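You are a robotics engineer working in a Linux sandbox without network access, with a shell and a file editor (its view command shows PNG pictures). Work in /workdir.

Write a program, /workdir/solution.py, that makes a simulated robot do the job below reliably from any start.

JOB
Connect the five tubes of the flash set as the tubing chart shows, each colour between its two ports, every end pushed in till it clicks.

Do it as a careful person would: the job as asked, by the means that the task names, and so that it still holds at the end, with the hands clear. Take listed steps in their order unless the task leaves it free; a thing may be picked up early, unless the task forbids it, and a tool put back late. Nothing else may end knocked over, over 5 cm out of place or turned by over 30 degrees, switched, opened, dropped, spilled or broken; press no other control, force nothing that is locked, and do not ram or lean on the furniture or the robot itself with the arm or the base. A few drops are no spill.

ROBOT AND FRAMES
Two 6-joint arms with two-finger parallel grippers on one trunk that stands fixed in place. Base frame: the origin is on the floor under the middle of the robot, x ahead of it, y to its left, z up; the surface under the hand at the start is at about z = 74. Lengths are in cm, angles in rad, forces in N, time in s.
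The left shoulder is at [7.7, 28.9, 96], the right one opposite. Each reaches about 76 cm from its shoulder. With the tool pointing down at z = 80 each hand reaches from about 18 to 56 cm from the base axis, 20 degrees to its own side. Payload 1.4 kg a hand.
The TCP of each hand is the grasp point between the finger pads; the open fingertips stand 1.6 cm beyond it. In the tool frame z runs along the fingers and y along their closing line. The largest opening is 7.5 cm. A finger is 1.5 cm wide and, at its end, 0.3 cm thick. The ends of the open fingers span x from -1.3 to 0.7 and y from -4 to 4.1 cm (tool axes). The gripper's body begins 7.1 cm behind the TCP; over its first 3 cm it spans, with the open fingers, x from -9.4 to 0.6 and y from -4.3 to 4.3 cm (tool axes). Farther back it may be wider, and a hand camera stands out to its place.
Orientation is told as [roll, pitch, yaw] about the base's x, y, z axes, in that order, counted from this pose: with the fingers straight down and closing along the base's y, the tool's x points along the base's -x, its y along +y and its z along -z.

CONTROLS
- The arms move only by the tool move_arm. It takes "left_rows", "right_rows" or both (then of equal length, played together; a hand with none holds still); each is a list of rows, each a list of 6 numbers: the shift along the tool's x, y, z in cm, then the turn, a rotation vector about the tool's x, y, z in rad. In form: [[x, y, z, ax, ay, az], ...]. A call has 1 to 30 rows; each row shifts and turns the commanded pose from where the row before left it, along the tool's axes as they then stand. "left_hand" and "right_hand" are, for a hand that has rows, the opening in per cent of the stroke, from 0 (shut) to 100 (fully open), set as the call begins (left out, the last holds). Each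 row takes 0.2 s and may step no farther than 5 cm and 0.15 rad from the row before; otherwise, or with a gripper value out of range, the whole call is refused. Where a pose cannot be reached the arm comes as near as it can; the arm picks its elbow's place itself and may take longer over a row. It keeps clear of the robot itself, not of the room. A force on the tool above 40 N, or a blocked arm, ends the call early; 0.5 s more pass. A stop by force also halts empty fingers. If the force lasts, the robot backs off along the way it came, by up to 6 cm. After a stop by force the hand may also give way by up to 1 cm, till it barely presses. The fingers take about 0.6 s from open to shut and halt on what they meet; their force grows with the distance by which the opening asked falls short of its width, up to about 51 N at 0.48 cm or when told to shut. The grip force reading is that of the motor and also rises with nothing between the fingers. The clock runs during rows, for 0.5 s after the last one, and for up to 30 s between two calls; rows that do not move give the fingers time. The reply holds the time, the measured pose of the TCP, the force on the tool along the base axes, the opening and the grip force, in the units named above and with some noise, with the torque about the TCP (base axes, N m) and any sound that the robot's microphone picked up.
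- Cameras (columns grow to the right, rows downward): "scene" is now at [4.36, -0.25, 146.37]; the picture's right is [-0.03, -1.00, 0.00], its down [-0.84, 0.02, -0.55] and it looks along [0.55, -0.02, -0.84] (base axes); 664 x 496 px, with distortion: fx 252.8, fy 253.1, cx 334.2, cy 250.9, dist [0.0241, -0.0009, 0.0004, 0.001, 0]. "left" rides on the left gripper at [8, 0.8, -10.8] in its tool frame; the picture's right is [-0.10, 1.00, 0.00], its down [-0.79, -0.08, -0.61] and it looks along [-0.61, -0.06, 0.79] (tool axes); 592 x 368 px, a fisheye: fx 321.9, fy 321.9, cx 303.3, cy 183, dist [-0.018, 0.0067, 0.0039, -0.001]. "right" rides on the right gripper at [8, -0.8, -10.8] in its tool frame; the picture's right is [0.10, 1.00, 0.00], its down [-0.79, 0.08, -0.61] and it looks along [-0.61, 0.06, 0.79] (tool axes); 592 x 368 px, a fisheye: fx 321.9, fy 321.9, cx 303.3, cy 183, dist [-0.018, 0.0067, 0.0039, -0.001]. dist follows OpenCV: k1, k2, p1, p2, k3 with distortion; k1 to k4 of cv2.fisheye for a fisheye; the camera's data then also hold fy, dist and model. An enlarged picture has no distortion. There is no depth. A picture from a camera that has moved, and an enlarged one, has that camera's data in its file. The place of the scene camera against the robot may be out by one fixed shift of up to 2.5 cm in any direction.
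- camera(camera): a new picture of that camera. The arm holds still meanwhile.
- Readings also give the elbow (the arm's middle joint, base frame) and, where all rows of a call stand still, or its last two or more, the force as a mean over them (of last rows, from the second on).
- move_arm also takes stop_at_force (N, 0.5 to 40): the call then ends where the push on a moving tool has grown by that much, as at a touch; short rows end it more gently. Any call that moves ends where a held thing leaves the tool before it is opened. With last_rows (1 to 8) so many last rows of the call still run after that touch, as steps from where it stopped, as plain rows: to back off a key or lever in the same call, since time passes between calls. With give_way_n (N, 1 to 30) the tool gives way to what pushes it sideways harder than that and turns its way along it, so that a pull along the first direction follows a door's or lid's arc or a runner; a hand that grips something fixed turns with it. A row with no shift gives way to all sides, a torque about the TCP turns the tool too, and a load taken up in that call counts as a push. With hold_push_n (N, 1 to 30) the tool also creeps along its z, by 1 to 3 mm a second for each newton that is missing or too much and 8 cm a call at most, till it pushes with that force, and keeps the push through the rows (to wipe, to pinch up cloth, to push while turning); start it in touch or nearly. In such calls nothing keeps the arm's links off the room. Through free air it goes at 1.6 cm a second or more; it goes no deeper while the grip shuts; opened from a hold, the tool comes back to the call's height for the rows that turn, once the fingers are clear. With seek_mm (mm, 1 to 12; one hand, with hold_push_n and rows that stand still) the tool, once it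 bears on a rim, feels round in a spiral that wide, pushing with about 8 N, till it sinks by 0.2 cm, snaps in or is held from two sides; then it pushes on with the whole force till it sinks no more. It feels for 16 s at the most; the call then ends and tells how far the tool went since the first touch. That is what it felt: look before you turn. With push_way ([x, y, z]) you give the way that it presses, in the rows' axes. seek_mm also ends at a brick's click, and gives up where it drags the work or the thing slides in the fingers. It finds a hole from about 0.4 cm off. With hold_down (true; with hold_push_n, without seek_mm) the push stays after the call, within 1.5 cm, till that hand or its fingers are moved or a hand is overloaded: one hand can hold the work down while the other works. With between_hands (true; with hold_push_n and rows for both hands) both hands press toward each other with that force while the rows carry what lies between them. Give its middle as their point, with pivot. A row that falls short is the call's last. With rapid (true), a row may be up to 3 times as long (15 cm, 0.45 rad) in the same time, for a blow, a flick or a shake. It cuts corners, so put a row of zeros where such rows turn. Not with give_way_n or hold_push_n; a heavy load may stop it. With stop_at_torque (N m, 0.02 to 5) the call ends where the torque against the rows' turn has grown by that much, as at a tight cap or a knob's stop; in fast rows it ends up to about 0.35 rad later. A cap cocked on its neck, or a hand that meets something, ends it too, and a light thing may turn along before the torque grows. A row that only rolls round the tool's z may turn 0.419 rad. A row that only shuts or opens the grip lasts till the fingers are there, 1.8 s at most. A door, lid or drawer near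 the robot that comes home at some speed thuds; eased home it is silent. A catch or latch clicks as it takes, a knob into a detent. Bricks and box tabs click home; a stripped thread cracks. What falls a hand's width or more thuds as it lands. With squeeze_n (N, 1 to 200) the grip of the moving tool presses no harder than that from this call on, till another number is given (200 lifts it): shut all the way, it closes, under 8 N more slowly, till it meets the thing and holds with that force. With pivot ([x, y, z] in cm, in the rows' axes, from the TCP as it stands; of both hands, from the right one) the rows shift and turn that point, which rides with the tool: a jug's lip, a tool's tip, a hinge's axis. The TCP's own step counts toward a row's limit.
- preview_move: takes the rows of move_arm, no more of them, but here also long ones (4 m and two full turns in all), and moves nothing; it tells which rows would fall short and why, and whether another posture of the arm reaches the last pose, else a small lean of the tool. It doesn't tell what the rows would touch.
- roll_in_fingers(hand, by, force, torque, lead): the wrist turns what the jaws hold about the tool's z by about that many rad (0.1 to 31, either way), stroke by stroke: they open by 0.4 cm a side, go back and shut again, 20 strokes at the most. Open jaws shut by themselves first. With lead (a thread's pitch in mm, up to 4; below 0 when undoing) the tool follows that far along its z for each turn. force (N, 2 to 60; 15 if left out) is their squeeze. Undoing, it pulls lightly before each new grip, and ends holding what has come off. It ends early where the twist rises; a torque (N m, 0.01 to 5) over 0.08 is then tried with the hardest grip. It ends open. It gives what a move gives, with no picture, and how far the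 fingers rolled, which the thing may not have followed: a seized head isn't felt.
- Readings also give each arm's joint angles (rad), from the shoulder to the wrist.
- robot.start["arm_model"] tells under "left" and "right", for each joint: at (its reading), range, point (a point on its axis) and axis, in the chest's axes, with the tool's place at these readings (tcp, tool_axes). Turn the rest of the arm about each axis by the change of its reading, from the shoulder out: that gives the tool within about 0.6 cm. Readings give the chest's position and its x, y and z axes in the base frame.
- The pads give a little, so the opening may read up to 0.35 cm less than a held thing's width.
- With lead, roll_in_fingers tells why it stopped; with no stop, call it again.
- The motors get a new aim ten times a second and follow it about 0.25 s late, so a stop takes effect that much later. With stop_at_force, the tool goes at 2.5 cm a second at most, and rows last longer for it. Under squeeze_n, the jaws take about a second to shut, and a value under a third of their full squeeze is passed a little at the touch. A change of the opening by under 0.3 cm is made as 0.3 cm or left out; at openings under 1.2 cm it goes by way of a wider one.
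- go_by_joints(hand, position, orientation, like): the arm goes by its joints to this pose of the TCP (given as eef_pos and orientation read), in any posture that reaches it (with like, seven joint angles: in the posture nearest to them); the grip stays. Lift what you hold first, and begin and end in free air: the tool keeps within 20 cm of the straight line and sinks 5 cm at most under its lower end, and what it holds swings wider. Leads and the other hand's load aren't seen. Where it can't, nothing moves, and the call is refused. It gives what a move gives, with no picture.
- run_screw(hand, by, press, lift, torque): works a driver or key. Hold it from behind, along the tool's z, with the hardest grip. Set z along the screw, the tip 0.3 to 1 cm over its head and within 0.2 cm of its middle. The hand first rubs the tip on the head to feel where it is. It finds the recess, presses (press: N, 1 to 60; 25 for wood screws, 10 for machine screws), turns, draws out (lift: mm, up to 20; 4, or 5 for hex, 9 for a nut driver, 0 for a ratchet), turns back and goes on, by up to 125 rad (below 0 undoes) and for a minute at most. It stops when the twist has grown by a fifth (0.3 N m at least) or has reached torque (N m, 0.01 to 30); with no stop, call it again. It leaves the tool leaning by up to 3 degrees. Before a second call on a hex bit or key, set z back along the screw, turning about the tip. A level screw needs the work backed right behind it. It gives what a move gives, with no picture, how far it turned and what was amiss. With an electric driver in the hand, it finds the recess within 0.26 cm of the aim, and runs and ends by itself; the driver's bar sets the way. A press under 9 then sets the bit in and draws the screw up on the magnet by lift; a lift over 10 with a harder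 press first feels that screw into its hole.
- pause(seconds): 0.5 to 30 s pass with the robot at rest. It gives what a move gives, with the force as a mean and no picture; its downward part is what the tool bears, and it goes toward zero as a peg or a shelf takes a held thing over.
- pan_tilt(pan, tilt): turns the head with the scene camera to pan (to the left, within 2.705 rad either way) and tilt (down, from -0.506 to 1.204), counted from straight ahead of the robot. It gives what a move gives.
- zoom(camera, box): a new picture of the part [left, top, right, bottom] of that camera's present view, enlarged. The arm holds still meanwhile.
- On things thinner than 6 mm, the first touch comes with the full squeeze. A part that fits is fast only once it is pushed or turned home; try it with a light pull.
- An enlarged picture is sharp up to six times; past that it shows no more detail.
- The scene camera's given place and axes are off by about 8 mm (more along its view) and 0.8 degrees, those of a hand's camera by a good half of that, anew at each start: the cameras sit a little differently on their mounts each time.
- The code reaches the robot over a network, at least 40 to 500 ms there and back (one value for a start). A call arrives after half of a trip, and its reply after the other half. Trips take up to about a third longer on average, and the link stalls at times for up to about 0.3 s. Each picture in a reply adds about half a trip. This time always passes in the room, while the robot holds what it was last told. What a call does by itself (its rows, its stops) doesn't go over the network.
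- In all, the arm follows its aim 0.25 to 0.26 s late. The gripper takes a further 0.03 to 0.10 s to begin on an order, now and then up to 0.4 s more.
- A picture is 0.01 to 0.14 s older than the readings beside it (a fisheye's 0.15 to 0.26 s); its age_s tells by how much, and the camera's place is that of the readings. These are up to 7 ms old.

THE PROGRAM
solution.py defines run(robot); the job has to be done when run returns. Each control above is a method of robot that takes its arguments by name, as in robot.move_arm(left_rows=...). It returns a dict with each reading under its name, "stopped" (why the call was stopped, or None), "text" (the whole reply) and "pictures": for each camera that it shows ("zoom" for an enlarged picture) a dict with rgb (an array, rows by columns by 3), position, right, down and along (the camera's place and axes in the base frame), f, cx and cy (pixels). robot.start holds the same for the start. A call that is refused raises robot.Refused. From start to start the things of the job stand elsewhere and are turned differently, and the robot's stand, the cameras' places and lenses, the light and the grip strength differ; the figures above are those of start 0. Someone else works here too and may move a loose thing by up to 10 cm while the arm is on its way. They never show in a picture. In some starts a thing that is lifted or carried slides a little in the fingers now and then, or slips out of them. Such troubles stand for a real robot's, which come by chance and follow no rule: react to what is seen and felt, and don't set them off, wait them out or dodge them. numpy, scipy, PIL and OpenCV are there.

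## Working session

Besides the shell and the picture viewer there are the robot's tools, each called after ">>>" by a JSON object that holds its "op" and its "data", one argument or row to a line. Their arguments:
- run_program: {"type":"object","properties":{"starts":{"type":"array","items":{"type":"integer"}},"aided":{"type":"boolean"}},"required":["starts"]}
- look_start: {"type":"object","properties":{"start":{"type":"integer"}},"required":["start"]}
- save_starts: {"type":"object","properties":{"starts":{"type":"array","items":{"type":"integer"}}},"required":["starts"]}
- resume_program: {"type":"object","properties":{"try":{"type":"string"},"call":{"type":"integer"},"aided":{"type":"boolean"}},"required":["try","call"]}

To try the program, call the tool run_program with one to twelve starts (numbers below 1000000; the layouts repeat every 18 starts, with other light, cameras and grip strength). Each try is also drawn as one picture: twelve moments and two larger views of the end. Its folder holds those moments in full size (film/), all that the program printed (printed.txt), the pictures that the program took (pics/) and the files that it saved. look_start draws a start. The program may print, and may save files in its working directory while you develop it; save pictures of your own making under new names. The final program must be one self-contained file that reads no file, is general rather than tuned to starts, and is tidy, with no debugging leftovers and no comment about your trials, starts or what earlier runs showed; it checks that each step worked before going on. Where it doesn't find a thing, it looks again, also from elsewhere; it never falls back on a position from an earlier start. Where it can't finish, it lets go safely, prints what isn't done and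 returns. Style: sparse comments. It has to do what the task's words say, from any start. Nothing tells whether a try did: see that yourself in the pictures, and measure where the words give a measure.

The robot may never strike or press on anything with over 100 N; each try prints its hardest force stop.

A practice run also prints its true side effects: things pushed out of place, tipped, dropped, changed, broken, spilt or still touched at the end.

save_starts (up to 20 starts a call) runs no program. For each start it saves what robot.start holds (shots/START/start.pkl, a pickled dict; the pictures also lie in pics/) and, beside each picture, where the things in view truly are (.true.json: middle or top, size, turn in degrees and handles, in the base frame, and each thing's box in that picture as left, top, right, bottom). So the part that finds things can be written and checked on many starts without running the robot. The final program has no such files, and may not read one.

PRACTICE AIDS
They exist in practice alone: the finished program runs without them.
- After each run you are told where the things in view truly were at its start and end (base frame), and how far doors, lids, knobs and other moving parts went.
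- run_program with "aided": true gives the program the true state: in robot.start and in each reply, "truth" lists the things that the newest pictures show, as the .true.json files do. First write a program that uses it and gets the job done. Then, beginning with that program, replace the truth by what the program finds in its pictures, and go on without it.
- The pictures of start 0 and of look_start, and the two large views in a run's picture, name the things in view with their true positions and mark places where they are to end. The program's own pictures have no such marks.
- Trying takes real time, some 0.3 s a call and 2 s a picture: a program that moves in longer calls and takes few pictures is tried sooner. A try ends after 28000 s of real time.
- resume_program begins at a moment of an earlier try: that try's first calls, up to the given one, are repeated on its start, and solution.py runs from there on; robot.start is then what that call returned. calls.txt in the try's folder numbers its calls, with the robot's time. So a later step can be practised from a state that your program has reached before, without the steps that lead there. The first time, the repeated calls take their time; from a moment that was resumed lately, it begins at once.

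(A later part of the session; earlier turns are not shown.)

>>> {"op": "run_program", "data": {
  "starts": [9,10,11,12]
}}

```text
start 9: the program ran to its end; ended at 1050 s after 613 calls; force stops 0; side effects: none; picture: runs/014_start9/film.png
truly, at the start (base frame, cm): red tube middle [45.1, 23.2, 74.3]; red tube end middle [45.2, 39.2, 74.6], turned 179.0 degrees; red tube end middle [45.1, 7.1, 74.6], turned 179.0 degrees; blue tube middle [38.5, -28.8, 74.4]; blue tube end middle [33.3, -13.6, 74.7], turned -73.0 degrees; blue tube end middle [44.0, -43.8, 74.6], turned -172.0 degrees; yellow tube middle [36.5, -21.9, 74.3]; yellow tube end middle [40.0, -2.5, 74.6], turned -179.0 degrees; yellow tube end middle [33.2, -41.3, 74.6], turned -180.0 degrees; green tube middle [35.4, 25.7, 74.3]; green tube end middle [34.8, 44.6, 74.6], turned -178.0 degrees; green tube end middle [35.9, 6.8, 74.6], turned -179.0 degrees; black tube middle [41.0, -6.5, 74.3]; black tube end middle [41.4, 13.7, 74.6], turned 179.0 degrees; black tube end middle [40.6, -26.7, 74.6], turned 178.0 degrees; bleed knob middle [54.0, 57.0, 75.3], turned -90.0 degrees
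truly, at the end (base frame, cm): red tube middle [39.0, 20.1, 75.2]; red tube end middle [47.2, 26.8, 76.6], turned -58.0 degrees; red tube end middle [47.2, 14.0, 76.6], turned -143.0 degrees; blue tube middle [41.6, 11.0, 75.8]; blue tube end middle [47.1, 21.1, 76.6], turned -61.0 degrees; blue tube end middle [47.2, 8.4, 76.5], turned -154.0 degrees; yellow tube middle [37.9, -7.1, 75.3]; yellow tube end middle [47.2, 3.0, 76.6], turned 176.0 degrees; yellow tube end middle [47.2, -17.2, 76.6], turned 104.0 degrees; green tube middle [38.0, -14.0, 75.4]; green tube end middle [47.2, -4.3, 76.6], turned 147.0 degrees; green tube end middle [47.2, -22.8, 76.6], turned -28.0 degrees; black tube middle [37.7, -20.9, 75.1]; black tube end middle [47.2, -9.8, 76.6], turned 0.0 degrees; black tube end middle [47.2, -31.0, 76.6], turned 93.0 degrees; mug middle [49.0, -65.0, 77.7], turned -50.0 degrees
 4.5] seen 0.36,-0.03|0.92 down [-0.06 -0.01  0.7 ] F3
 gre:move 16.7--22 blu:conn 9.4--24
[293] l connect blue b0.3 [-8.  -8.7  1.2] SOLVENTS B seen 0.27,-0.05|0.92 down [ 0.04 -0.04  0.18] F7 held p9|0.53 push 8:1.40 snap
 bla:move 10.5--19
[355] r move black b-0.4 [ -8.1 -53.3   1.4] [ -8.  -63.4   1.3   1.8] seen 0.14,0.06|0.82 down [0.   0.01 0.2 ] F8
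 bla:conn 7.3--19
[394] r connect black b0.3 [ -6.7 -23.1   1.6] DETECTOR OUT seen 0.12,0.02|0.95 down [-0.16  0.14  0.13] F7 held p1|0.44 push 7:1.45 snap
 blu:move 7.1-30 bla:conn 0.2-30
[453] r connect black b0.3 [ -7.3 -67.3  -1.1] COLLECT IN seen 0.37,0.00|0.85 down [-0.01 -0.11  0.19] F13 held p-1|0.49 push 8:1.43 snap
 blu:move 6.9-30
[505] r move blue b8.3 [ -9.1 -24.2   1.7] [-10.4 -27.1   2.1   1.8] seen 0.70,0.00|0.87 down [-0.13 -0.01  0.24] F5
 blu:conn 0.5-30
[538] l connect blue b0.3 [ -7.  -31.7  -1.2] PUMP B seen 0.03,0.11|0.91 down [-0.07 -0.04  0.23] F5 held p13|0.48 rim [0.06 0.2  0.32] held p12|0.48 rim [0.19 0.24 0.35] held p12|0.47 push 6:1.31 snap
 yel:move 16.1-0
[618] r move yellow b-0.4 [-15.3 -67.9  -1.7] [ -7.9 -53.4  -1.5   4.5] seen 0.45,-0.03|0.97 down [-0.   -0.    0.41] F5
 yel:conn 8.0-0
[650] r connect yellow b0.3 [ -7.8 -53.1  -1.3] COLUMN IN seen 0.28,-0.00|0.97 down [-0.07 -0.04  0.25] F6 held p-1|0.54 push 6:1.46 snap
 yel:move 5.3-30
[707] l move yellow b0.3 [ -6.5 -15.9   0.9] [ -5.4 -22.3   1.1   4.5] seen 0.21,-0.01|0.97 down [ 0.03 -0.05  0.42] F5
 yel:move 10.1-30
[742] l move yellow b5.3 [-10.7 -24.4   0.9] [ -6.9 -25.8   0.8   1.8] seen 0.00,0.00|0.86 down [0.03 0.04 0.22] F4
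 yel:move 10.0-30
[778] l move yellow b5.3 [ -9.4 -24.1   0.8] [ -7.9 -27.    0.7   1.8] seen 0.10,0.00|0.89 down [-0.15  0.07  0.14] F8
 yel:move 12.3-30
[814] l move yellow b6.3 [ -9.7 -25.7   0.8] [ -7.6 -28.8   0.6   1.8] seen 0.10,0.00|0.86 down [-0.08  0.07  0.16] F6
 yel:conn 0.7-30
[852] l connect yellow b0.3 [ -3.  -25.    0.7] PUMP OUT seen 0.34,0.01|0.97 down [0.03 0.21 0.08] F4 held p-0|0.55 push 6:1.34 snap
 gre:move 12.7-0
[905] r move green b-0.4 [-12.5 -20.4   1.6] [-10.6 -58.8   1.7   1.8] seen 0.32,-0.04|0.92 down [ 0.01 -0.08  0.32] F3
 gre:conn 6.4-0
[940] r connect green b0.3 [-10.6 -58.6  -1.4] COLUMN OUT seen 0.31,-0.00|0.97 down [ 0.02 -0.11  0.28] F9 held p3|0.51 push 8:1.46 snap
 gre:conn 0.6-30
[998] r connect green b0.3 [-15.1 -20.9   1.4] DETECTOR IN seen 0.37,0.02|0.97 down [-0.04  0.14  0.36] F8 held p1|0.45 push 7:1.51 snap
All five tubes are connected.

start 10: the program ran to its end; ended at 903 s after 505 calls; force stops 0; side effects: none; picture: runs/014_start10/film.png
truly, at the start (base frame, cm): red tube middle [39.0, 10.7, 74.3]; red tube end middle [39.8, 26.7, 74.6], turned 177.0 degrees; red tube end middle [38.3, -5.3, 74.6], turned 177.0 degrees; blue tube middle [41.3, -31.1, 74.4]; blue tube end middle [34.2, -17.2, 74.7], turned -52.0 degrees; blue tube end middle [43.5, -46.7, 74.6], turned 171.0 degrees; yellow tube middle [38.9, -31.5, 74.3]; yellow tube end middle [39.0, -11.8, 74.6], turned 179.0 degrees; yellow tube end middle [39.0, -51.2, 74.6], turned -179.0 degrees; green tube middle [45.5, 19.3, 74.3]; green tube end middle [43.8, 38.2, 74.6], turned -175.0 degrees; green tube end middle [47.2, 0.5, 74.6], turned -175.0 degrees; black tube middle [42.4, -6.4, 74.3]; black tube end middle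 [42.0, 13.8, 74.6], turned -179.0 degrees; black tube end middle [42.7, -26.7, 74.6], turned -179.0 degrees; bleed knob middle [54.0, 47.0, 75.3], turned -90.0 degrees
truly, at the end (base frame, cm): red tube middle [39.1, 9.9, 75.4]; red tube end middle [47.2, 16.8, 76.6], turned 3.0 degrees; red tube end middle [47.2, 3.9, 76.6], turned 15.0 degrees; blue tube middle [39.3, 3.5, 75.6]; blue tube end middle [47.2, 11.2, 76.6], turned -81.0 degrees; blue tube end middle [47.2, -1.6, 76.6], turned 108.0 degrees; yellow tube middle [37.8, -17.4, 75.2]; yellow tube end middle [47.2, -7.0, 76.6], turned 125.0 degrees; yellow tube end middle [47.2, -27.2, 76.6], turned -54.0 degrees; green tube middle [38.0, -23.9, 75.4]; green tube end middle [47.2, -14.2, 76.6], turned 115.0 degrees; green tube end middle [47.1, -32.8, 76.6], turned -107.0 degrees; black tube middle [37.9, -31.2, 75.3]; black tube end middle [47.2, -19.8, 76.6], turned -90.0 degrees; black tube end middle [47.2, -41.0, 76.6], turned -90.0 degrees; vacuum gauge middle [53.0, 55.0, 75.4], turned -90.0 degrees
999984), np.float64(-74.1000000000009))

 red:conn 1.3--14
[68] l connect red b0.3 [-10.2 -21.8  -1.6] PUMP A seen 0.24,-0.03|0.97 down [-0.12  0.02  0.27] F6 held p-1|0.51 push 6:1.44 snap
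 red:conn 0.4-30
[125] l connect red b0.3 [-8.5 11.   1.1] SOLVENTS A seen 0.22,-0.01|0.97 down [0.01 0.01 0.21] F10 held p1|0.53 push 7:1.54 snap
 blu:move 6.4--10
[182] r move blue b0.3 [-14.  -34.3   2.2] [-12.9 -18.7   1.8   1.8] seen 0.29,0.01|0.97 down [-0.03  0.02  0.22] F8
 bla:conn 11.4--9 blu:conn 4.0--10
[219] r connect blue b0.3 [-12.8 -18.8   1.7] SOLVENTS B seen 0.20,0.01|0.97 down [-0.02  0.05  0.18] F7 held p1|0.50 push 6:1.74 snap
 blu:conn 7.2-30
[280] r connect blue b0.0 [ -9.  -32.8  -1.3] PUMP B seen 0.20,0.03|0.91 down [-0.04 -0.13  0.17] F8 held p6|0.48 push 9:1.18
  HALTED the blue plug did not click into PUMP B
 blu:conn 2.6-30
[345] r connect blue b0.7 [ -9.6 -23.9  -0.7] PUMP B seen 0.03,-0.02|0.97 down [-0.02 -0.1   0.19] F6 held p0|0.50 push 6:1.40 snap
 yel:conn 3.9--3
[401] r connect yellow b0.3 [-10.1 -28.1   1.4] PUMP OUT seen 0.03,0.01|0.97 down [-0.01  0.08  0.16] F7 held p-1|0.53 push 6:1.60 snap
 yel:conn 0.2-30
[460] r connect yellow b0.3 [-11.8 -55.7  -1.4] COLUMN IN seen 0.30,-0.02|0.97 down [ 0.06 -0.08  0.26] F7 held p-0|0.52 push 6:1.31 snap
 bla:move 27.2-0
[516] r move black b7.3 [ -6.4 -10.3   1.7] [-10.   -8.5   1.7   4.5] seen 0.20,0.00|0.81 down [0.04 0.01 0.1 ] F4
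 bla:move 12.7-0
[553] r move black b-0.4 [ -5.8 -41.9   1.6] [-10.9 -67.    1.1   4.5] seen 0.34,0.01|0.82 down [-0.04  0.07  0.1 ] F9
 bla:conn 3.5-0
[591] r connect black b0.3 [ -8.1 -28.6   0.9] DETECTOR OUT seen 0.08,0.05|0.88 down [-0.1   0.12  0.22] F7 held p-0|0.43 push 8:1.45 snap
 bla:conn 0.7-35
[648] r connect black b0.3 [-10.7 -70.5  -1.6] COLLECT IN seen 0.75,0.12|0.66 down [-0.08 -0.03  0.19] F10 held p-1|0.44 push 7:1.53 snap
 gre:rake 34.8-0
[704] l rake green b8.3 [-1.3 -8.  -1.6] [-6.  -8.  -1.6  0. ] down [0.02 0.06 0.3 ] [-1.59 -0.53  5.38]
 gre:move 18.5-0
[733] r move green b-0.4 [ -4.7 -16.7   1.8] [-13.9 -58.7   1.5   4.5] seen 0.31,-0.04|0.73 down [0.09 0.08 0.03] F7
 gre:conn 7.3-0
[775] r connect green b0.0 [-13.3 -56.1  -1.6] COLUMN OUT seen 0.37,-0.01|0.96 down [-0.12 -0.07  0.28] F9 held p2|0.51 rim [-0.06  0.04  0.17] held p3|0.51 push 6:1.36 snap
 gre:conn 3.0-30
[850] r connect green b0.0 [ -9.5 -18.5   1.4] DETECTOR IN seen 0.21,-0.04|0.92 down [-0.09 -0.04  0.22] F5 held p7|0.48 push 4:1.09 snap
All five tubes are connected.

start 11: the program ran to its end; ended at 1005 s after 581 calls; force stops 0; side effects: none; picture: runs/014_start11/film.png
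truly, at the start (base frame, cm): red tube middle [43.2, 18.3, 74.3]; red tube end middle [39.0, 33.8, 74.6], turned -165.0 degrees; red tube end middle [47.4, 2.9, 74.6], turned -165.0 degrees; blue tube middle [35.8, -30.9, 74.3]; blue tube end middle [36.3, -14.9, 74.6], turned 178.0 degrees; blue tube end middle [35.4, -46.9, 74.6], turned 179.0 degrees; yellow tube middle [43.0, -27.9, 74.4]; yellow tube end middle [39.9, -8.4, 74.7], turned -85.0 degrees; yellow tube end middle [46.0, -47.4, 74.6], turned 164.0 degrees; green tube middle [33.3, 12.7, 74.3]; green tube end middle [33.8, 31.6, 74.6], turned 179.0 degrees; green tube end middle [32.8, -6.2, 74.6], turned 178.0 degrees; black tube middle [42.2, -13.9, 74.4]; black tube end middle [41.3, 6.3, 74.6], turned 167.0 degrees; black tube end middle [46.5, -33.4, 74.7], turned -70.0 degrees
truly, at the end (base frame, cm): red tube middle [39.0, 15.1, 75.6]; red tube end middle [47.2, 21.8, 76.6], turned 103.0 degrees; red tube end middle [47.2, 9.0, 76.6], turned 37.0 degrees; blue tube middle [38.9, 9.1, 75.9]; blue tube end middle [47.2, 16.2, 76.6], turned -80.0 degrees; blue tube end middle [47.2, 3.5, 76.7], turned 14.0 degrees; yellow tube middle [38.0, -12.8, 75.2]; yellow tube end middle [47.1, -2.0, 76.5], turned 3.0 degrees; yellow tube end middle [47.2, -22.2, 76.6], turned -91.0 degrees; green tube middle [38.6, -19.9, 75.2]; green tube end middle [47.2, -9.2, 76.6], turned 55.0 degrees; green tube end middle [47.2, -27.8, 76.6], turned 96.0 degrees; black tube middle [37.9, -25.2, 75.2]; black tube end middle [47.2, -14.8, 76.6], turned 90.0 degrees; black tube end middle [47.2, -36.0, 76.6], turned -93.0 degrees; mug middle [49.0, -70.0, 77.7], turned -50.0 degrees
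 p0|0.52 push 8:1.42 snap
 gre:move 12.7-23
[248] r move green b-0.4 [-15.6 -28.5   1.6] [ -9.  -54.1   1.9   1.8] seen 0.26,-0.03|0.92 down [0.04 0.01 0.36] F7
 gre:conn 4.3--17
[283] r connect green b0.3 [-15.4 -16.9   1.6] DETECTOR IN seen 0.33,0.02|0.97 down [-0.13  0.08  0.3 ] F11 held p0|0.49 push 6:1.15 snap
 gre:conn 0.1-30
[339] r connect green b0.3 [ -8.3 -55.4  -0.9] COLUMN OUT seen 0.29,-0.01|0.96 down [-0.03 -0.08  0.24] F10 held p0|0.49 push 7:1.50 snap
 blu:move 24.3--3
[394] r move blue b-0.4 [-13.1 -69.   -1.6] [ -9.7 -68.2  -0.4   1.8] seen 0.34,-0.02|0.97 down [-0.02  0.07  0.36] F7
 blu:move 21.9--3
[424] r move blue b0.8 [-12.9 -40.3   1.3] [ -9.3 -13.2   1.6   4.5] seen 0.08,0.02|0.97 down [0.01 0.02 0.37] F5
 blu:move 10.2--3
[459] r move blue b0.3 [-11.2 -43.9   1.5] [-13.9 -34.4   2.1   1.8] seen 0.25,-0.02|0.93 down [ 0.01 -0.01  0.31] F10
 blu:conn 6.7--3
[499] l connect blue b0.3 [-8.4 -9.6  0.5] SOLVENTS B seen 0.16,0.01|0.96 down [0.05 0.18 0.22] F9 held p-15|0.52
  HALTED the plug sits askew in the fingers
 blu:conn 4.0--3
[537] l connect blue b0.3 [-7.3 -3.7  0.5] SOLVENTS B seen 0.11,-0.02|0.97 down [-0.05  0.09  0.25] F6 held p0|0.52 push 8:1.50 snap
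 blu:conn 0.6-34
[594] l connect blue b0.3 [-15.4 -29.5  -1.6] PUMP B seen 0.19,-0.04|0.97 down [-0.17 -0.04  0.32] F7 held p0|0.49 push 6:1.30 snap
 bla:move 26.2--83 yel:move 19.5--83
[648] r move yellow b-0.4 [ -2.5 -69.6  -1.4] [ -8.9 -49.8  -1.6   4.5] seen 0.03,-0.01|0.97 down [-0.12  0.02  0.18] F4
 bla:move 20.0--83
[683] l move black b-0.4 [ -7.3 -14.5  -1.6] [-13.8  -6.   -2.2   4.5] seen 0.26,-0.02|0.80 down [0.03 0.09 0.16] F7
 yel:conn 13.7--77
[722] r connect yellow b0.0 [-15.8 -13.4   1.9] PUMP OUT seen 0.32,0.00|0.97 down [-0.05  0.06  0.36] F5 held p1|0.51 push 6:1.29 snap
 bla:conn 13.4--7
[785] r connect black b0.3 [ -6.6 -43.6  -1. ] COLLECT IN seen 0.10,-0.01|0.76 down [-0.01 -0.01  0.23] F6 held p2|0.42 push 5:1.11 snap
 yel:conn 7.5-30
[837] r connect yellow b0.0 [ -9.6 -56.2  -1.4] COLUMN IN seen 0.22,-0.05|0.89 down [-0.07 -0.04  0.26] F11 held p0|0.50 push 8:1.46 snap
 bla:conn 8.1-30
[894] r connect black b0.0 [-10.1 -24.6   1. ] DETECTOR OUT seen 0.11,-0.03|0.92 down [0.22 0.18 0.55] F7 held p5|0.47 push 9:1.35
  HALTED the black plug did not click into DETECTOR OUT
 bla:conn 3.0-30
[954] r connect black b0.3 [ -6.8 -35.4  -0.2] DETECTOR OUT seen 0.18,-0.03|0.87 down [-0.02 -0.1   0.22] F9 held p8|0.38 push 6:1.22 snap
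All five tubes are connected.

start 12: the program ran to its end; ended at 998 s after 539 calls; force stops 0; side effects: none; picture: runs/014_start12/film.png
truly, at the start (base frame, cm): red tube middle [43.0, 25.5, 74.3]; red tube end middle [45.8, 41.1, 74.6], turned 178.0 degrees; red tube end middle [39.2, 10.0, 74.6], turned 167.0 degrees; blue tube middle [41.5, -18.6, 74.3]; blue tube end middle [35.9, -3.6, 74.6], turned 142.0 degrees; blue tube end middle [47.1, -33.5, 74.6], turned -168.0 degrees; yellow tube middle [43.8, -7.7, 74.4]; yellow tube end middle [47.5, 11.4, 74.6], turned 176.0 degrees; yellow tube end middle [37.5, -26.4, 74.7], turned -120.0 degrees; green tube middle [38.4, 21.4, 74.3]; green tube end middle [41.1, 40.1, 74.6], turned 166.0 degrees; green tube end middle [35.6, 2.6, 74.6], turned 170.0 degrees; black tube middle [39.9, 11.8, 74.6]; black tube end middle [41.0, 31.9, 74.7], turned 1.0 degrees; black tube end middle [35.8, -7.9, 74.9], turned 177.0 degrees
truly, at the end (base frame, cm): red tube middle [39.0, 25.1, 75.3]; red tube end middle [47.2, 31.8, 76.6], turned 94.0 degrees; red tube end middle [47.2, 19.0, 76.6], turned -93.0 degrees; blue tube middle [39.0, 19.7, 75.5]; blue tube end middle [47.2, 26.2, 76.6], turned 88.0 degrees; blue tube end middle [47.2, 13.5, 76.6], turned 112.0 degrees; yellow tube middle [38.1, -1.8, 75.4]; yellow tube end middle [47.2, 8.0, 76.6], turned 124.0 degrees; yellow tube end middle [47.2, -12.2, 76.6], turned 18.0 degrees; green tube middle [39.3, -10.4, 75.6]; green tube end middle [47.2, 0.8, 76.6], turned -93.0 degrees; green tube end middle [47.2, -17.8, 76.6], turned 155.0 degrees; black tube middle [37.9, -16.3, 75.0]; black tube end middle [47.2, -4.8, 76.6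], turned -89.0 degrees; black tube end middle [47.2, -26.0, 76.6], turned -90.0 degrees; mug middle [49.0, -60.0, 77.7], turned -50.0 degrees
UMN OUT seen 0.14,-0.00|0.97 down [ 0.01 -0.06  0.3 ] F4 held p1|0.45 push 8:1.42 snap
 gre:conn 0.7-30
[173] r connect green b0.3 [-13.3 -20.7   1.4] DETECTOR IN seen 0.28,0.02|0.97 down [ 0.04 -0.04  0.3 ] F5 held p1|0.45 push 5:1.29 snap
 yel:rake 20.3--18
[228] r rake yellow b7.3 [ -0.4 -27.6   1.6] [ -6.  -27.6   1.6   0. ] down [ 0.06 -0.09  0.2 ] [-0.73  0.55  4.81]
 yel:move 20.0--18
[264] l move yellow b0.3 [ -5.  -20.7  -1.8] [-10.9 -13.4  -2.    4.5] seen 0.13,-0.02|0.94 down [0.01 0.11 0.18] F4
 yel:conn 10.9--18
[304] r connect yellow b0.3 [-11.2 -13.2   1.5] PUMP OUT seen 0.27,0.03|0.94 down [-0.11  0.    0.16] F6 held p1|0.49 push 6:1.42 snap
 yel:conn 4.5-30
[367] l connect yellow b0.3 [ -9.5 -54.8  -1.6] COLUMN IN seen 0.08,-0.02|0.97 down [-0.1  -0.13  0.13] F4 held p1|0.53 push 6:1.65 snap
 blu:move 26.1--46
[429] l move blue b0.3 [-16.7 -37.7  -0.6] [-11.8  -3.9  -1.2   1.8] seen 0.15,-0.01|0.89 down [-0.03 -0.02  0.32] F7
 bla:move 28.3-0
[468] l move black b-0.4 [-7.7 -2.8  1.5] [-7.4 -7.9  1.3  4.5] seen 0.27,0.02|0.95 down [-0.04 -0.03  0.17] F9
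 bla:move 35.4-11
[509] r move black b0.3 [-15.6 -47.4   1.2] [ -7.5 -65.6   0.5   1.8] seen 0.19,-0.06|0.84 down [ 0.   -0.04  0.32] F13
 bla:move 27.7--3 blu:move 6.3--9
[544] l move blue b0.3 [-11.6  -5.6   1.6] [-13.8  12.6   1.5   1.8] seen 0.23,0.02|0.97 down [0.03 0.04 0.28] F4
 bla:conn 25.5-0 blu:conn 0.4--11
[583] l connect blue b0.3 [-12.2 -18.9  -1.5] PUMP B seen 0.18,-0.02|0.97 down [-0.08 -0.11  0.22] F6 held p1|0.51 push 8:1.43 snap
 blu:conn 0.2-30
[646] l connect blue b0.3 [-14.7   5.5   1.5] SOLVENTS B seen 0.33,0.00|0.97 down [-0.01  0.07  0.32] F11 held p-1|0.51 rim [0.02 0.1  0.23] held p-2|0.50 push 5:1.26 snap
 bla:conn 25.5-0
[718] r connect black b0.0 [ -7.5 -25.6   1.8] DETECTOR OUT seen 0.16,-0.06|0.92 down [-0.16  0.02  0.1 ] F6 held p6|0.41 push 7:1.44 snap
 bla:conn 1.8-30
[784] r connect black b0.3 [ -6.5 -69.2  -1.5] COLLECT IN seen 0.24,-0.05|0.76 down [-0.01 -0.11  0.21] F4 held p-3|0.45 push 8:1.32 snap
 red:move 12.9-0
[843] l move red b0.3 [-3.1 -1.3  1.8] [-11.5  18.5   1.    1.8] seen 0.21,-0.03|0.95 down [-0.15 -0.06  0.38] F11
 red:conn 2.2-0
[878] l connect red b0.3 [ -9.8 -11.7  -1.3] PUMP A seen 0.15,-0.02|0.97 down [-0.04 -0.09  0.24] F5 held p1|0.48 push 8:1.43 snap
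 red:conn 0.7-30
[938] l connect red b0.3 [-13.3  11.2   1.4] SOLVENTS A seen 0.31,0.01|0.97 down [-0.08  0.07  0.34] F10 held p-1|0.50 push 7:1.46 snap
All five tubes are connected.
```

```bash
cd /workdir; cat plan.py
```

```text
from scene import *

TILT, STEEP, BEHIND, OPEN, LOW = 0.7, 0.2, 0.3, 2.3, 1.8
LINKS, LEFTMOST, STEP_COST = 20, 30, 3.0
AHEAD = np.eye(6)[0]


def hand_points():
    """Points on the shut hand in the tool's frame, and the way that each goes as the fingers open."""
    levels = [-7.1, -5.4, -4.8, -3.8, -2.1, -0.9, 0.3, 1.6]
    fronts, thicknesses = [-9.5, -9.5, -7.6, -5.6, -3.6, -2.3, -1.0, -0.1], [2.3, 2.3, 1.9, 1.4, 0.9, 0.7, 0.5, 0.3]
    slices = []
    for z in np.linspace(levels[0], levels[-1], 12):
        front, thickness = np.interp(z, levels, fronts), np.interp(z, levels, thicknesses)
        slices.append(grid(np.linspace(front, TIP[0], 2 - int(0.7 * front)), [-thickness, thickness], [z]))
    fingers = np.vstack(slices)
    housing = np.vstack([grid(np.linspace(-9.5, 0.6, 4), np.linspace(-4.3, 4.3, 3), [-7.1, -10.1]),
                         grid(np.linspace(3.5, 10, 3), [-2.6, 2.6], [-10.6, -13.6])])
    return np.vstack([fingers, housing]), np.vstack([np.sign(fingers) * Y, 0 * housing])


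HAND, OPENING = hand_points()


def pose_at(spots, z, yaw, tilt, lean=0.0):
    return stack(np.real(spots), np.imag(spots), z, wrap(yaw), tilt, lean)


def port_pose(port, back=0.0):
    return vec(-BODY - BEHIND - back, PORTS[port], PORT_Z - 0.5, 0, TILT, 0)


def width_at(behind):
    return np.where(behind < BODY, 2 * RADIUS, 0.5)


def route(starts, ends):
    """Poses from start to end that keep off the set's front on the way."""
    paths = np.linspace(starts, ends, 12, axis=-2)
    paths[..., 1:-1, 0] = np.minimum(paths[..., 1:-1, 0], -5.5)
    return paths


def drag(shapes, behind, paths, anchored, gripped=True):
    """Where tubes slide, step by step, as a point behind the first plug of each is carried along its path.

    A tube is a chain of links with springy, sticky joints, and rubs on the bench."""
    behind = np.broadcast_to(behind, len(shapes))[:, None]
    link = np.abs(np.diff(shapes)).mean(1, keepdims=True)
    arc = link * np.arange(LINKS + 1)
    lever = np.clip(np.c_[arc, behind][:, :, None] - arc[:, None, :-1], 0, link[:, None])
    lever = lever[:, :-1] - lever[:, -1:]
    held = np.arange(LINKS) == np.clip(behind // link, 0, LINKS - 1)
    clamp = 1e4 * held * gripped + 1e4 * anchored * np.eye(LINKS)[-1]
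    weight, stiff = link * np.r_[12, np.ones(LINKS - 1), 12], np.r_[100, np.ones(LINKS - 3), 100]
    spring, joints = 1140 * stiff / link, np.diff(np.eye(LINKS), axis=0)
    angles = first = before = np.unwrap(np.angle(np.diff(shapes)))
    course = [shapes]
    for pose in paths.transpose(1, 0, 2)[1:]:
        aim = first + held * (pose[:, 3:4] - paths[:, 0, 3:4])
        before, angles = angles, 1.5 * angles - 0.5 * before
        for _ in range(3):
            ways = towards(angles)
            slip = flat(pose)[:, None] + np.einsum("bij,bj->bi", lever, ways) - course[-1]
            rub = weight / (np.abs(slip) + 0.003) + 300 * anchored * np.eye(LINKS + 1)[-1]
            bend = np.diff(angles - before)
            stick = 68 * stiff / (np.abs(bend) + 0.004)
            curve = ((lever.transpose(0, 2, 1) * rub[:, None]) @ lever * np.cos(angles[:, None] - angles[:, :, None])
                     + (joints.T * (stick + spring)[:, None]) @ joints + clamp[:, None] * np.eye(LINKS))
            slope = ((np.einsum("bi,bij->bj", rub * slip, lever) / ways).imag + clamp * (angles - aim)
                     + (stick * bend + spring * np.diff(angles)) @ joints)
            angles = angles - np.clip(np.linalg.solve(curve, slope[..., None])[..., 0], -0.4, 0.4)
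        course.append(flat(pose)[:, None] + np.einsum("bij,bj->bi", lever, towards(angles)))
    return np.array(course)


def released(shapes, anchored):
    """The shapes that tubes spring back to when the hand lets go."""
    far_ends = np.repeat(pose_at(shapes[:, -1:], 0, 0, 0), 5, 1)
    return drag(shapes[:, ::-1], 0, far_ends, False, anchored)[-1, :, ::-1]


def burial(colour, spots):
    """How badly a tube would be caught under the finished arc of this colour: worst where the arc lies low, and at the set."""
    left, right = [PORTS[port] for port in CHART[colour]]
    radius = (left - right) / 2
    legs = (LENGTHS[colour] - np.pi * radius) / 2 + 1
    on_arc = np.abs(np.hypot(np.minimum(spots.real + legs, 0), spots.imag - right - radius) - radius) < 1.3
    return (on_arc * (1.5 + 10 * ramp(spots.real, -8, -14)**2 + 4 * ramp(spots.real, -3.5, -2))).max()


@dataclass
class Step:
    """The hand takes a tube so far behind a plug's middle, where it heads towards yaw, and follows the path."""
    cost: float
    kind: str
    arm: Arm
    colour: str
    port: str
    behind: float
    yaw: float
    path: np.ndarray


class Planner:
    """Knows the room that the hands have, and picks the next step."""

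    def __init__(self, arms, edges):
        self.arms, self.edges = arms, edges
        self.layout, self.tries, self.misses = None, Counter(), []
        self.random = np.random.default_rng(0)

    def inside(self, spots):
        """How far spots are from the bench's edges."""
        return np.min([spots.real - self.edges[0], spots.imag - self.edges[1], LEFTMOST - spots.imag], 0)

    def room(self, poses, gap):
        """The least distance from the set, the plugs in it and what stands near, as the hand comes down to a pose."""
        p, R = frame(poses)
        x, y, z = np.moveaxis(p[..., None] + R @ (HAND + gap / 2 * OPENING).T, -2, 0)
        beside = np.maximum(y - MODULES[0][0], MODULES[-1][1] - y)
        housing = np.maximum(np.maximum(-x, z - SET_TOP), beside)
        nook = np.minimum(np.minimum(beside, 27 - y), np.maximum(10 - x, 16 - y))
        apart = np.minimum(housing, np.maximum(2.5 - x, nook) + 2 * (z > 12))
        over = np.minimum(x + 4.5, 0)**2 + np.maximum(z - PORT_Z, 0)**2
        for port in self.layout.filled:
            apart = np.minimum(apart, np.sqrt(over + (y - PORTS[port])**2) - 0.9)
        return apart.min(-1)

    def fits(self, arm, poses, gap):
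        return arm.reaches(poses) & arm.reaches(raised(poses, CLEAR), 0.04) & (self.room(poses, gap) > 0.35)

    def lifted(self, arm, paths, heights=(4.5, 6.5, 9)):
        """Each path at the lowest height that the hand can follow it at, and whether there is one."""
        paths, left = paths.copy(), np.abs(paths[:, -1, 3] - paths[:, 0, 3]) < 2.2
        found = np.zeros(len(paths), bool)
        for z in heights:
            if left.any():
                paths[left, :, 2] = z
                inner = paths[left, 1:-1]
                found[left] = (arm.reaches(inner, 0.03) & (self.room(inner, 1.4) > 0.5)).all(1)
                left &= ~found
        return paths, found

    def serving(self, port):
        """The arms that can push a plug into this port, each with a small cost for how far it has to stretch."""
        return [(arm, 0.02 * abs(PORTS[port] - arm.side * 30 + arm.rig.calibration.x[1])) for arm in self.arms
                if arm.reaches(port_pose(port, -1.2)) and arm.reaches(raised(port_pose(port), CLEAR), 0.04)]

    def seatings(self):
        """Pushes on plugs that are in their ports but not home."""
        for colour, ports in CHART.items():
            for port in ports:
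                out = self.layout.filled.get(port, 0)
                if out > PROUD and self.tries["seat", port] < 3:
                    for arm, stretch in self.serving(port):
                        cost = stretch + (-999 if out > 0.35 else 999)
                        yield Step(cost, "seat", arm, colour, port, BEHIND, 0, port_pose(port, out)[None])

    def urgency(self, tube, unfinished):
        """A tube waits for those that lie on it. One that is begun or near the edge goes first, then one
        that will bury few others."""
        below = sum(burial(tube.colour, other.spots) for other in unfinished if other is not tube)
        above = {colour for _, colour in tube.covers} & {other.colour for other in unfinished}
        at_edge = ramp(self.inside(tube.spots[[0, -1]]).min(), 3.5, 1.5)
        return (15 if tube.anchored else -below) + 25 * at_edge - 40 * len(above)

    def attempt(self, step):
        """What counts as trying the same thing again."""
        if step.kind in ("connect", "seat"):
            return step.kind, step.port
        return "move", step.colour, any(port in self.layout.filled for port in CHART[step.colour])

    def choose(self):
        unfinished = [tube for tube in self.layout.tubes if tube.from_loose_ends()]
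        best = min(self.seatings(), key=lambda step: step.cost, default=None)
        for tube in sorted(unfinished, key=lambda tube: -self.urgency(tube, unfinished)):
            urgency = 2 * self.urgency(tube, unfinished)
            step = Options(self, tube).best(best.cost + urgency if best else np.inf)
            if step:
                print(f" {tube.colour[:3]}:{step.kind[:4]} {step.cost:.1f}-{urgency:.0f}", end="")  # DBG
                step.cost -= urgency
                best = step
        if best:
            self.tries[self.attempt(best)] += 1
        return best


class End:
    """A tube as seen from a loose end, with the port for that end first."""

    def __init__(self, tube, ports):
        self.tube, self.ports, self.plug = tube, ports, tube.ends[0]
        self.length = np.abs(np.diff(tube.spots)).sum()
        self.shape = self.spots(np.linspace(0, self.length, LINKS + 1))

    def spots(self, behind):
        return np.interp(behind, np.linspace(0, self.length, len(self.tube.spots)), self.tube.spots)

    def holds(self, on_plug, reach):
        """Places to take the tube by: how far behind the plug's middle, the spots, and the headings there."""
        behind = np.arange(BOOT + 1, min(reach, self.length - (11 if self.tube.anchored else 3)))
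        spots, yaws = self.spots(behind), np.angle(self.spots(behind - 0.8) - self.spots(behind + 0.8))
        if not self.plug:
            return behind, spots, yaws
        on_plug = np.array(on_plug, float)
        return np.r_[on_plug, behind], np.r_[self.plug.at(-on_plug), spots], np.r_[0 * on_plug + self.plug.yaw, yaws]


class Options:
    """Weighs what can be done with one tube, by its own cost and by how it leaves the tube lying."""

    def __init__(self, planner, tube):
        self.planner, self.colour, self.anchored = planner, tube.colour, tube.anchored
        others = {other.colour: other for other in planner.layout.tubes if other is not tube}
        self.others = cKDTree(upright(np.concatenate([[99], *[other.outline() for other in others.values()]]), 0))
        self.covers = np.full((1, 17), 99j)
        for spot, colour in tube.covers:
            line = others[colour].spots
            self.covers = np.vstack([self.covers, line.take(np.abs(line - spot).argmin() + np.arange(-16, 17, 2), mode="clip")])
        self.ends = []
        for side in tube.from_loose_ends():
            left = side.ends[1] == CHART[self.colour][1] if self.anchored else side.spots[0].imag > side.spots[-1].imag
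            self.ends.append(End(side, CHART[self.colour][::1 if left else -1]))
        self.dithering = 1.5 * planner.tries["move", self.colour, self.anchored]

    def taken(self, spots, within=0.45):
        """How surely each spot lies on another tube."""
        return ramp(self.others.query(upright(spots, 0))[0], within, 0.15)

    def crowding(self, spots, yaws, behind, within=0.45):
        """The cost of other tubes under the fingers or between them, and of having missed there before."""
        lengthwise, sideways = grid(np.linspace(-0.8, 0.8, 5), [0.1, 0.5, 0.9]).T
        half, ways = width_at(behind)[..., None] / 2, towards(yaws)[:, None]
        strips = [side * 1j * (half + sideways) for side in (-1, 1)] + [0.25j * (sideways - 0.5)]
        missed = 4 * (np.abs(spots[:, None] - np.array(self.planner.misses)) < 2.5).sum(1)
        return missed + sum(15 * self.taken(spots[:, None] + ways * (lengthwise + strip), within).mean(1) for strip in strips)

    def snagging(self, shapes, behind, starts, ends):
        """The cost of lifting a tube that lies on this one with its plug, or of doubling back round one."""
        nosed = np.c_[shapes[:, 0] + BODY * towards(np.angle(shapes[:, 0] - shapes[:, 1])), shapes]
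        apart = np.abs(nosed[..., None, None] - self.covers).min(1)
        crossings = self.covers[np.arange(len(self.covers)), apart.argmin(-1)]
        out, back = starts[:, None] - crossings, np.reshape(ends, (-1, 1)) - crossings
        lifting = ramp(np.abs(out), 3.6, 2.4) * (np.reshape(behind, (-1, 1)) < BODY)
        doubling = ramp((back * towards(-np.angle(out))).real, -1, -15)
        return (ramp(apart.min(-1), 1.8, 1.2) * (0.5 + 12 * lifting + 8 * doubling)).sum(1)

    def hazard(self, course, paths):
        """The cost of coming near the bench's edges, of running into the set or other tubes, and of sharp bends."""
        doubt = 0.05 + 0.1 * (self.covers[:, 8].real < -11).any()
        inside = self.planner.inside(course) - np.minimum(doubt * np.abs(course - course[0]), 2.5)
        short = np.maximum(np.r_[4.5, np.full(LINKS - 1, 2), 4.5] - inside, 0).max(2)
        jam = np.clip(course.real + 1, 0, None) * (np.abs(course.imag - PORT_Y[[0, -1]].mean()) < 32.5)
        bends = np.abs(np.diff(np.unwrap(np.angle(np.diff(course)))))
        kink = (bends - np.maximum(bends[0].max(-1, keepdims=True), 0.42)).clip(0).max((0, 2))
        slides = np.diff(course, axis=0) * towards(-np.angle(np.gradient(course[1:], axis=2)))
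        slides *= ramp(np.abs(course - flat(paths).T[..., None])[1:], 4, 9)
        sweeps = np.abs(slides.imag)
        rams = 2 * np.maximum(slides.real[..., [0, -1]] * (-1, 1), 0)
        sweeps[..., [0, -1]] = 2 * sweeps[..., [0, -1]] + rams
        rubbing = 0.3 * (sweeps * self.taken(course[1:], 1.1)).sum((0, 2)) + 0.1 * rams.sum((0, 2))
        return 0.4 * (short.max(0)**2 + short[-1]**2) + 1.2 * jam.max((0, 2)) + 25 * kink + rubbing

    @staticmethod
    def turn_left(shapes, ports, anchored):
        """How far the first plug has to be turned to point at its port, with the tube in a plain arc."""
        angles = np.unwrap(np.angle(np.diff(shapes)))
        if anchored:
            return np.abs(angles[:, -1] - angles[:, 0] - np.pi * np.sign(PORTS[ports[0]] - PORTS[ports[1]]))
        return np.abs(wrap(angles[:, 0] + np.pi))

    def sequel(self, shapes, ports):
        """The cost of what becomes of the rest of the tube as its first end is connected."""
        starts = pose_at(shapes[:, 0], 0, np.angle(shapes[:, 0] - shapes[:, 1]), TILT)
        home = np.broadcast_to(port_pose(ports[0], -BEHIND), (len(shapes), 1, 6))
        paths = np.hstack([route(starts, home[:, 0] - 4 * AHEAD), home - 2 * AHEAD, home])
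        course = drag(shapes, 0, paths, False)
        return self.hazard(course, paths) + self.outlook(course[-1, :, ::-1], ports[::-1], True)

    def outlook(self, shapes, ports, anchored):
        """The likely cost of finishing the tube from these shapes, with or without moving it first."""
        offset = shapes.imag.mean(1) - (PORTS[ports[0]] + PORTS[ports[1]]) / 2
        later = STEP_COST * (2 - anchored) + 4 + self.dithering + 0.15 * np.abs(offset)
        sides, costs = [(shapes, ports), (shapes[:, ::-1], ports[::-1])][:2 - anchored], []
        for side, (port, other) in sides:
            spots, yaws = side[:, 0], np.angle(side[:, 0] - side[:, 1])
            turn = self.turn_left(side, (port, other), anchored)
            trouble = (0.7 * self.crowding(spots, yaws, np.array(BEHIND), 1.0)
                       + self.snagging(side, BEHIND, spots, complex(-5, PORTS[port])))
            leading = 1 if anchored else 0.2 + 0.7 * ramp(offset * np.sign(PORTS[other] - PORTS[port]), -10, 10)
            later = later + leading * (0.7 * trouble + turn + 16 * ramp(spots.real, -5, -0.7))
            near = pose_at(spots[:, None] + vec(0.6, 0, 0), 0, yaws[:, None] + vec(0, -0.22, 0.22), TILT)
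            fits = np.max([0 * turn, *[self.planner.fits(arm, near, OPEN).mean(1) for arm, _ in self.planner.serving(port)]], 0)
            costs.append(trouble + 9 * (1 - fits)**2 + 99 * (fits == 0) + 40 * ramp(turn, 1.9, 2.5))
        for (side, its_ports), cost in zip(sides, costs):
            worth = cost < later
            if worth.any() and not anchored:
                cost[worth] += self.sequel(side[worth], its_ports)
            later = np.minimum(later, cost)
        return later

    def aftermath(self, end, behind, paths):
        """The cost of dragging the tube along each path and leaving it there; more if nothing is gained."""
        shapes = np.tile(end.shape, (len(paths), 1))
        course = drag(shapes, behind, paths, self.anchored)
        course[-1] = released(course[-1], self.anchored)
        before, *after = self.outlook(np.vstack([end.shape, course[-1]]), end.ports, self.anchored)
        return (self.hazard(course, paths) + self.snagging(shapes, behind, *flat(paths[:, [0, -1]]).T)
                + after + 8 * ramp(after - before, -5, 0))

    def connections(self, end):
        if not end.plug:
            return
        port, shape = end.ports[0], end.shape[None]
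        behind, spots, yaws = end.holds((0, BEHIND, 0.7), 0)
        costs = (self.crowding(spots, yaws, behind) + 0.6 * np.abs(behind - BEHIND)**0.5 + 3 * (1 - end.plug.score)
                 + self.snagging(shape, behind, spots, complex(-5, PORTS[port]))
                 + 20 * ramp(self.turn_left(shape, end.ports, self.anchored), 2.2, 2.8)
                 + (0 if self.anchored else self.sequel(shape, end.ports)))
        starts = pose_at(spots, 0, yaws, TILT)
        for arm, stretch in self.planner.serving(port):
            paths, found = self.planner.lifted(arm, route(starts, port_pose(port, 4)))
            for k in np.flatnonzero(found & self.planner.fits(arm, starts, OPEN)):
                yield Step(costs[k] + stretch, "connect", arm, self.colour, port, behind[k], yaws[k], paths[k])

    def grasps(self, arm, end, count):
        """A random draw of ways to take the tube steeply from above, the good ones more often."""
        behind, spots, yaws = end.holds((-0.4, BEHIND, 0.8), end.length / 2 + 8 * self.anchored)
        costs = self.crowding(spots, yaws, behind) + 1.5 * (behind > BODY) + 9 * (self.planner.inside(spots) < 1.3)
        k, flip, leaning = grid(range(len(behind)), [0, 1], [0, 1]).astype(int).T
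        hand_yaws = yaws[k] + np.pi * flip
        poses = pose_at(spots[k], 0, hand_yaws, STEEP, -0.2 * leaning * np.sign(np.sin(hand_yaws)))
        fits = np.where(behind[k] < BODY, *[self.planner.fits(arm, poses, gap) for gap in (OPEN, 1.5)])
        fits[1::2] &= ~fits[::2]
        costs = costs[k] + 0.4 * leaning
        odds = fits * np.exp(-costs / 3) / (1 + 2 * np.maximum(behind[k] - 1, 0)**0.5)
        draw = self.planner.random.choice(len(k), count, p=odds / odds.sum()) if fits.any() else []
        return costs[draw], behind[k][draw], yaws[k][draw], poses[draw]

    def moves(self, end):
        """The best of many random moves. A tube kinks where it is held, so only a plug is carried far."""
        random = self.planner.random
        for arm in self.planner.arms:
            costs, behind, yaws, starts = self.grasps(arm, end, 600)
            spots, n, by_tube = flat(starts), len(starts), behind > BODY
            near = random.uniform(2.5, np.where(by_tube, 9, 14)) * towards(random.uniform(-np.pi, np.pi, n))
            far = random.uniform(-14, -6, n) + 1j * (spots.imag + random.normal(0, 25, n)) - spots
            shifts = np.where(by_tube | (random.random(n) < 0.4), near, far)
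            twists = random.normal(0, np.where(by_tube, 0.25, 0.7))
            ends = pose_at(spots + shifts, 0, starts[:, 3] + twists, STEEP)
            sideways = np.abs((shifts * towards(-yaws)).imag)
            costs = (STEP_COST + costs + 0.02 * np.abs(shifts) + 0.4 * np.abs(twists)
                     + by_tube * (0.15 * np.abs(shifts) + 0.1 * sideways**2 + 2 * np.abs(twists)))
            keep = (self.planner.inside(flat(ends)) > 3) & (ends[:, 0] < -3) & (np.abs(shifts) > 2.5)
            keep = np.flatnonzero(keep & self.planner.fits(arm, ends, OPEN))
            paths, found = self.planner.lifted(arm, route(starts[keep], ends[keep]))
            low, clear = self.planner.lifted(arm, paths, [LOW])
            track = np.linspace(spots[keep], flat(ends[keep]), 40).T
            clear &= ~(self.taken(track, 1.6) * (track.real > -10))[:, 4:].any(1)
            paths[clear] = low[clear]
            costs[keep] += 3 * (by_tube[keep] & ~clear)
            keep, paths = keep[found | clear], paths[found | clear]
            if len(keep):
                costs = costs[keep] + self.aftermath(end, behind[keep], paths)
                k = costs.argmin()
                yield Step(costs[k], "move", arm, self.colour, end.ports[0], behind[keep][k], yaws[keep][k], paths[k])

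    def rakes(self, end):
        """Strokes of the shut fingers that draw the tube away from the set's front."""
        behind, spots, yaws = end.holds((), end.length / 2 + 8 * self.anchored)
        k, side, stop = grid(np.flatnonzero(spots.real > -3.2), [-1, 1], [-3, -4.5, -6]).T
        k = k.astype(int)
        starts = stack(np.minimum(spots.real[k] + 1.1, -0.45), spots.imag[k], 0, side * np.pi / 2, 0.1, -side * 0.4)
        paths = np.linspace(starts, np.c_[stop, starts[:, 1:]], 6, axis=1)
        for arm in self.planner.arms if len(k) else []:
            fits = ((self.planner.room(paths, 0) > 0.1) & arm.reaches(paths)).all(1) & arm.reaches(raised(starts, CLEAR))
            fits &= stop < starts[:, 0] - 2
            if fits.any():
                i, strokes = k[fits], paths[fits]
                dragged = strokes - (strokes[:, :1] - pose_at(spots[i, None], 0, 0, 0)) * AHEAD
                costs = (STEP_COST + 1.5 + 3 * np.maximum(spots.real[i] + 1.5, 0) + self.aftermath(end, behind[i], dragged)
                         + 4 * self.taken(flat(dragged), 0.8).mean(1))
                j = costs.argmin()
                yield Step(costs[j], "rake", arm, self.colour, end.ports[0], behind[i][j], yaws[i][j], strokes[j])

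    def hauls(self, end):
        """Lifts an end that hangs over the edge till it is clear, and lays it down along the bench."""
        random, unseen = self.planner.random, max(LENGTHS[self.colour] - end.length, 0)
        for arm in self.planner.arms:
            costs, behind, yaws, starts = self.grasps(arm, end, 300)
            n, free = len(starts), behind + unseen
            if not n:
                continue
            headings = random.choice([-1, 1], n) * random.uniform(1.2, 1.6, n)
            tops = random.uniform(-11, -6, n) + 1j * (starts[:, 1] + random.normal(0, 6, n))
            tops = pose_at(tops, np.minimum(0.8 * free + 3, 22), starts[:, 3] + wrap(headings - yaws), STEEP)
            ends = pose_at(flat(tops) - np.minimum(free / 2, 9) * towards(headings), LOW, tops[:, 3], STEEP)
            paths = np.concatenate([np.linspace(raised(starts, LOW), raised(starts, 0.7 * tops[:, 2:3]), 3, axis=1),
                                    np.linspace(raised(starts, 0.7 * tops[:, 2:3]), tops, 6, axis=1)[:, 1:],
                                    np.linspace(tops, ends, 6, axis=1)[:, 1:]], 1)
            fits = (arm.reaches(paths, 0.03) & (self.planner.room(paths, 1.5) > 0.35)).all(1)
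            fits &= self.planner.fits(arm, ends, OPEN) & (np.abs(tops - starts)[:, 3] < 2.2)
            if self.anchored:
                boot = upright(end.shape[-1] - BOOT, PORT_Z)
                fits &= np.linalg.norm(paths[..., :3] - boot, axis=-1).max(1) < end.length - behind - BOOT - 2
            if fits.any():
                course = drag(np.tile(end.shape, (fits.sum(), 1)), behind[fits], paths[fits], self.anchored)
                course[:, :, 0] = flat(ends[fits]) + free[fits] * towards(headings[fits])
                short = np.maximum(4.5 - self.planner.inside(course[-1][:, [0, -1]]), 0).sum(1)
                costs = (costs + 0.4 * behind)[fits] + short**2 + np.maximum(course[-1].real.max(1) + 3, 0)
                k = costs.argmin()
                yield Step(costs[k], "move", arm, self.colour, end.ports[0], behind[fits][k], yaws[fits][k], paths[fits][k])

    def best(self, limit):
        """The cheapest step that costs less than the limit; what was tried before costs more."""
        hanging = [end for end in self.ends if not end.plug and self.planner.inside(end.shape[0]) < 1.5]
        offers = [(0, self.connections), (STEP_COST, self.moves), (STEP_COST + 1.5, self.rakes)]
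        best = None
        for least, offer, ends in [(0, self.hauls, hanging)] + [(*offer, self.ends) for offer in offers]:
            for end in ends:
                for step in offer(end) if least < limit and not (hanging and best) else []:
                    step.cost += 1.5 * self.planner.tries[self.planner.attempt(step)]
                    if step.cost < limit:
                        best, limit = step, step.cost
        return best
```

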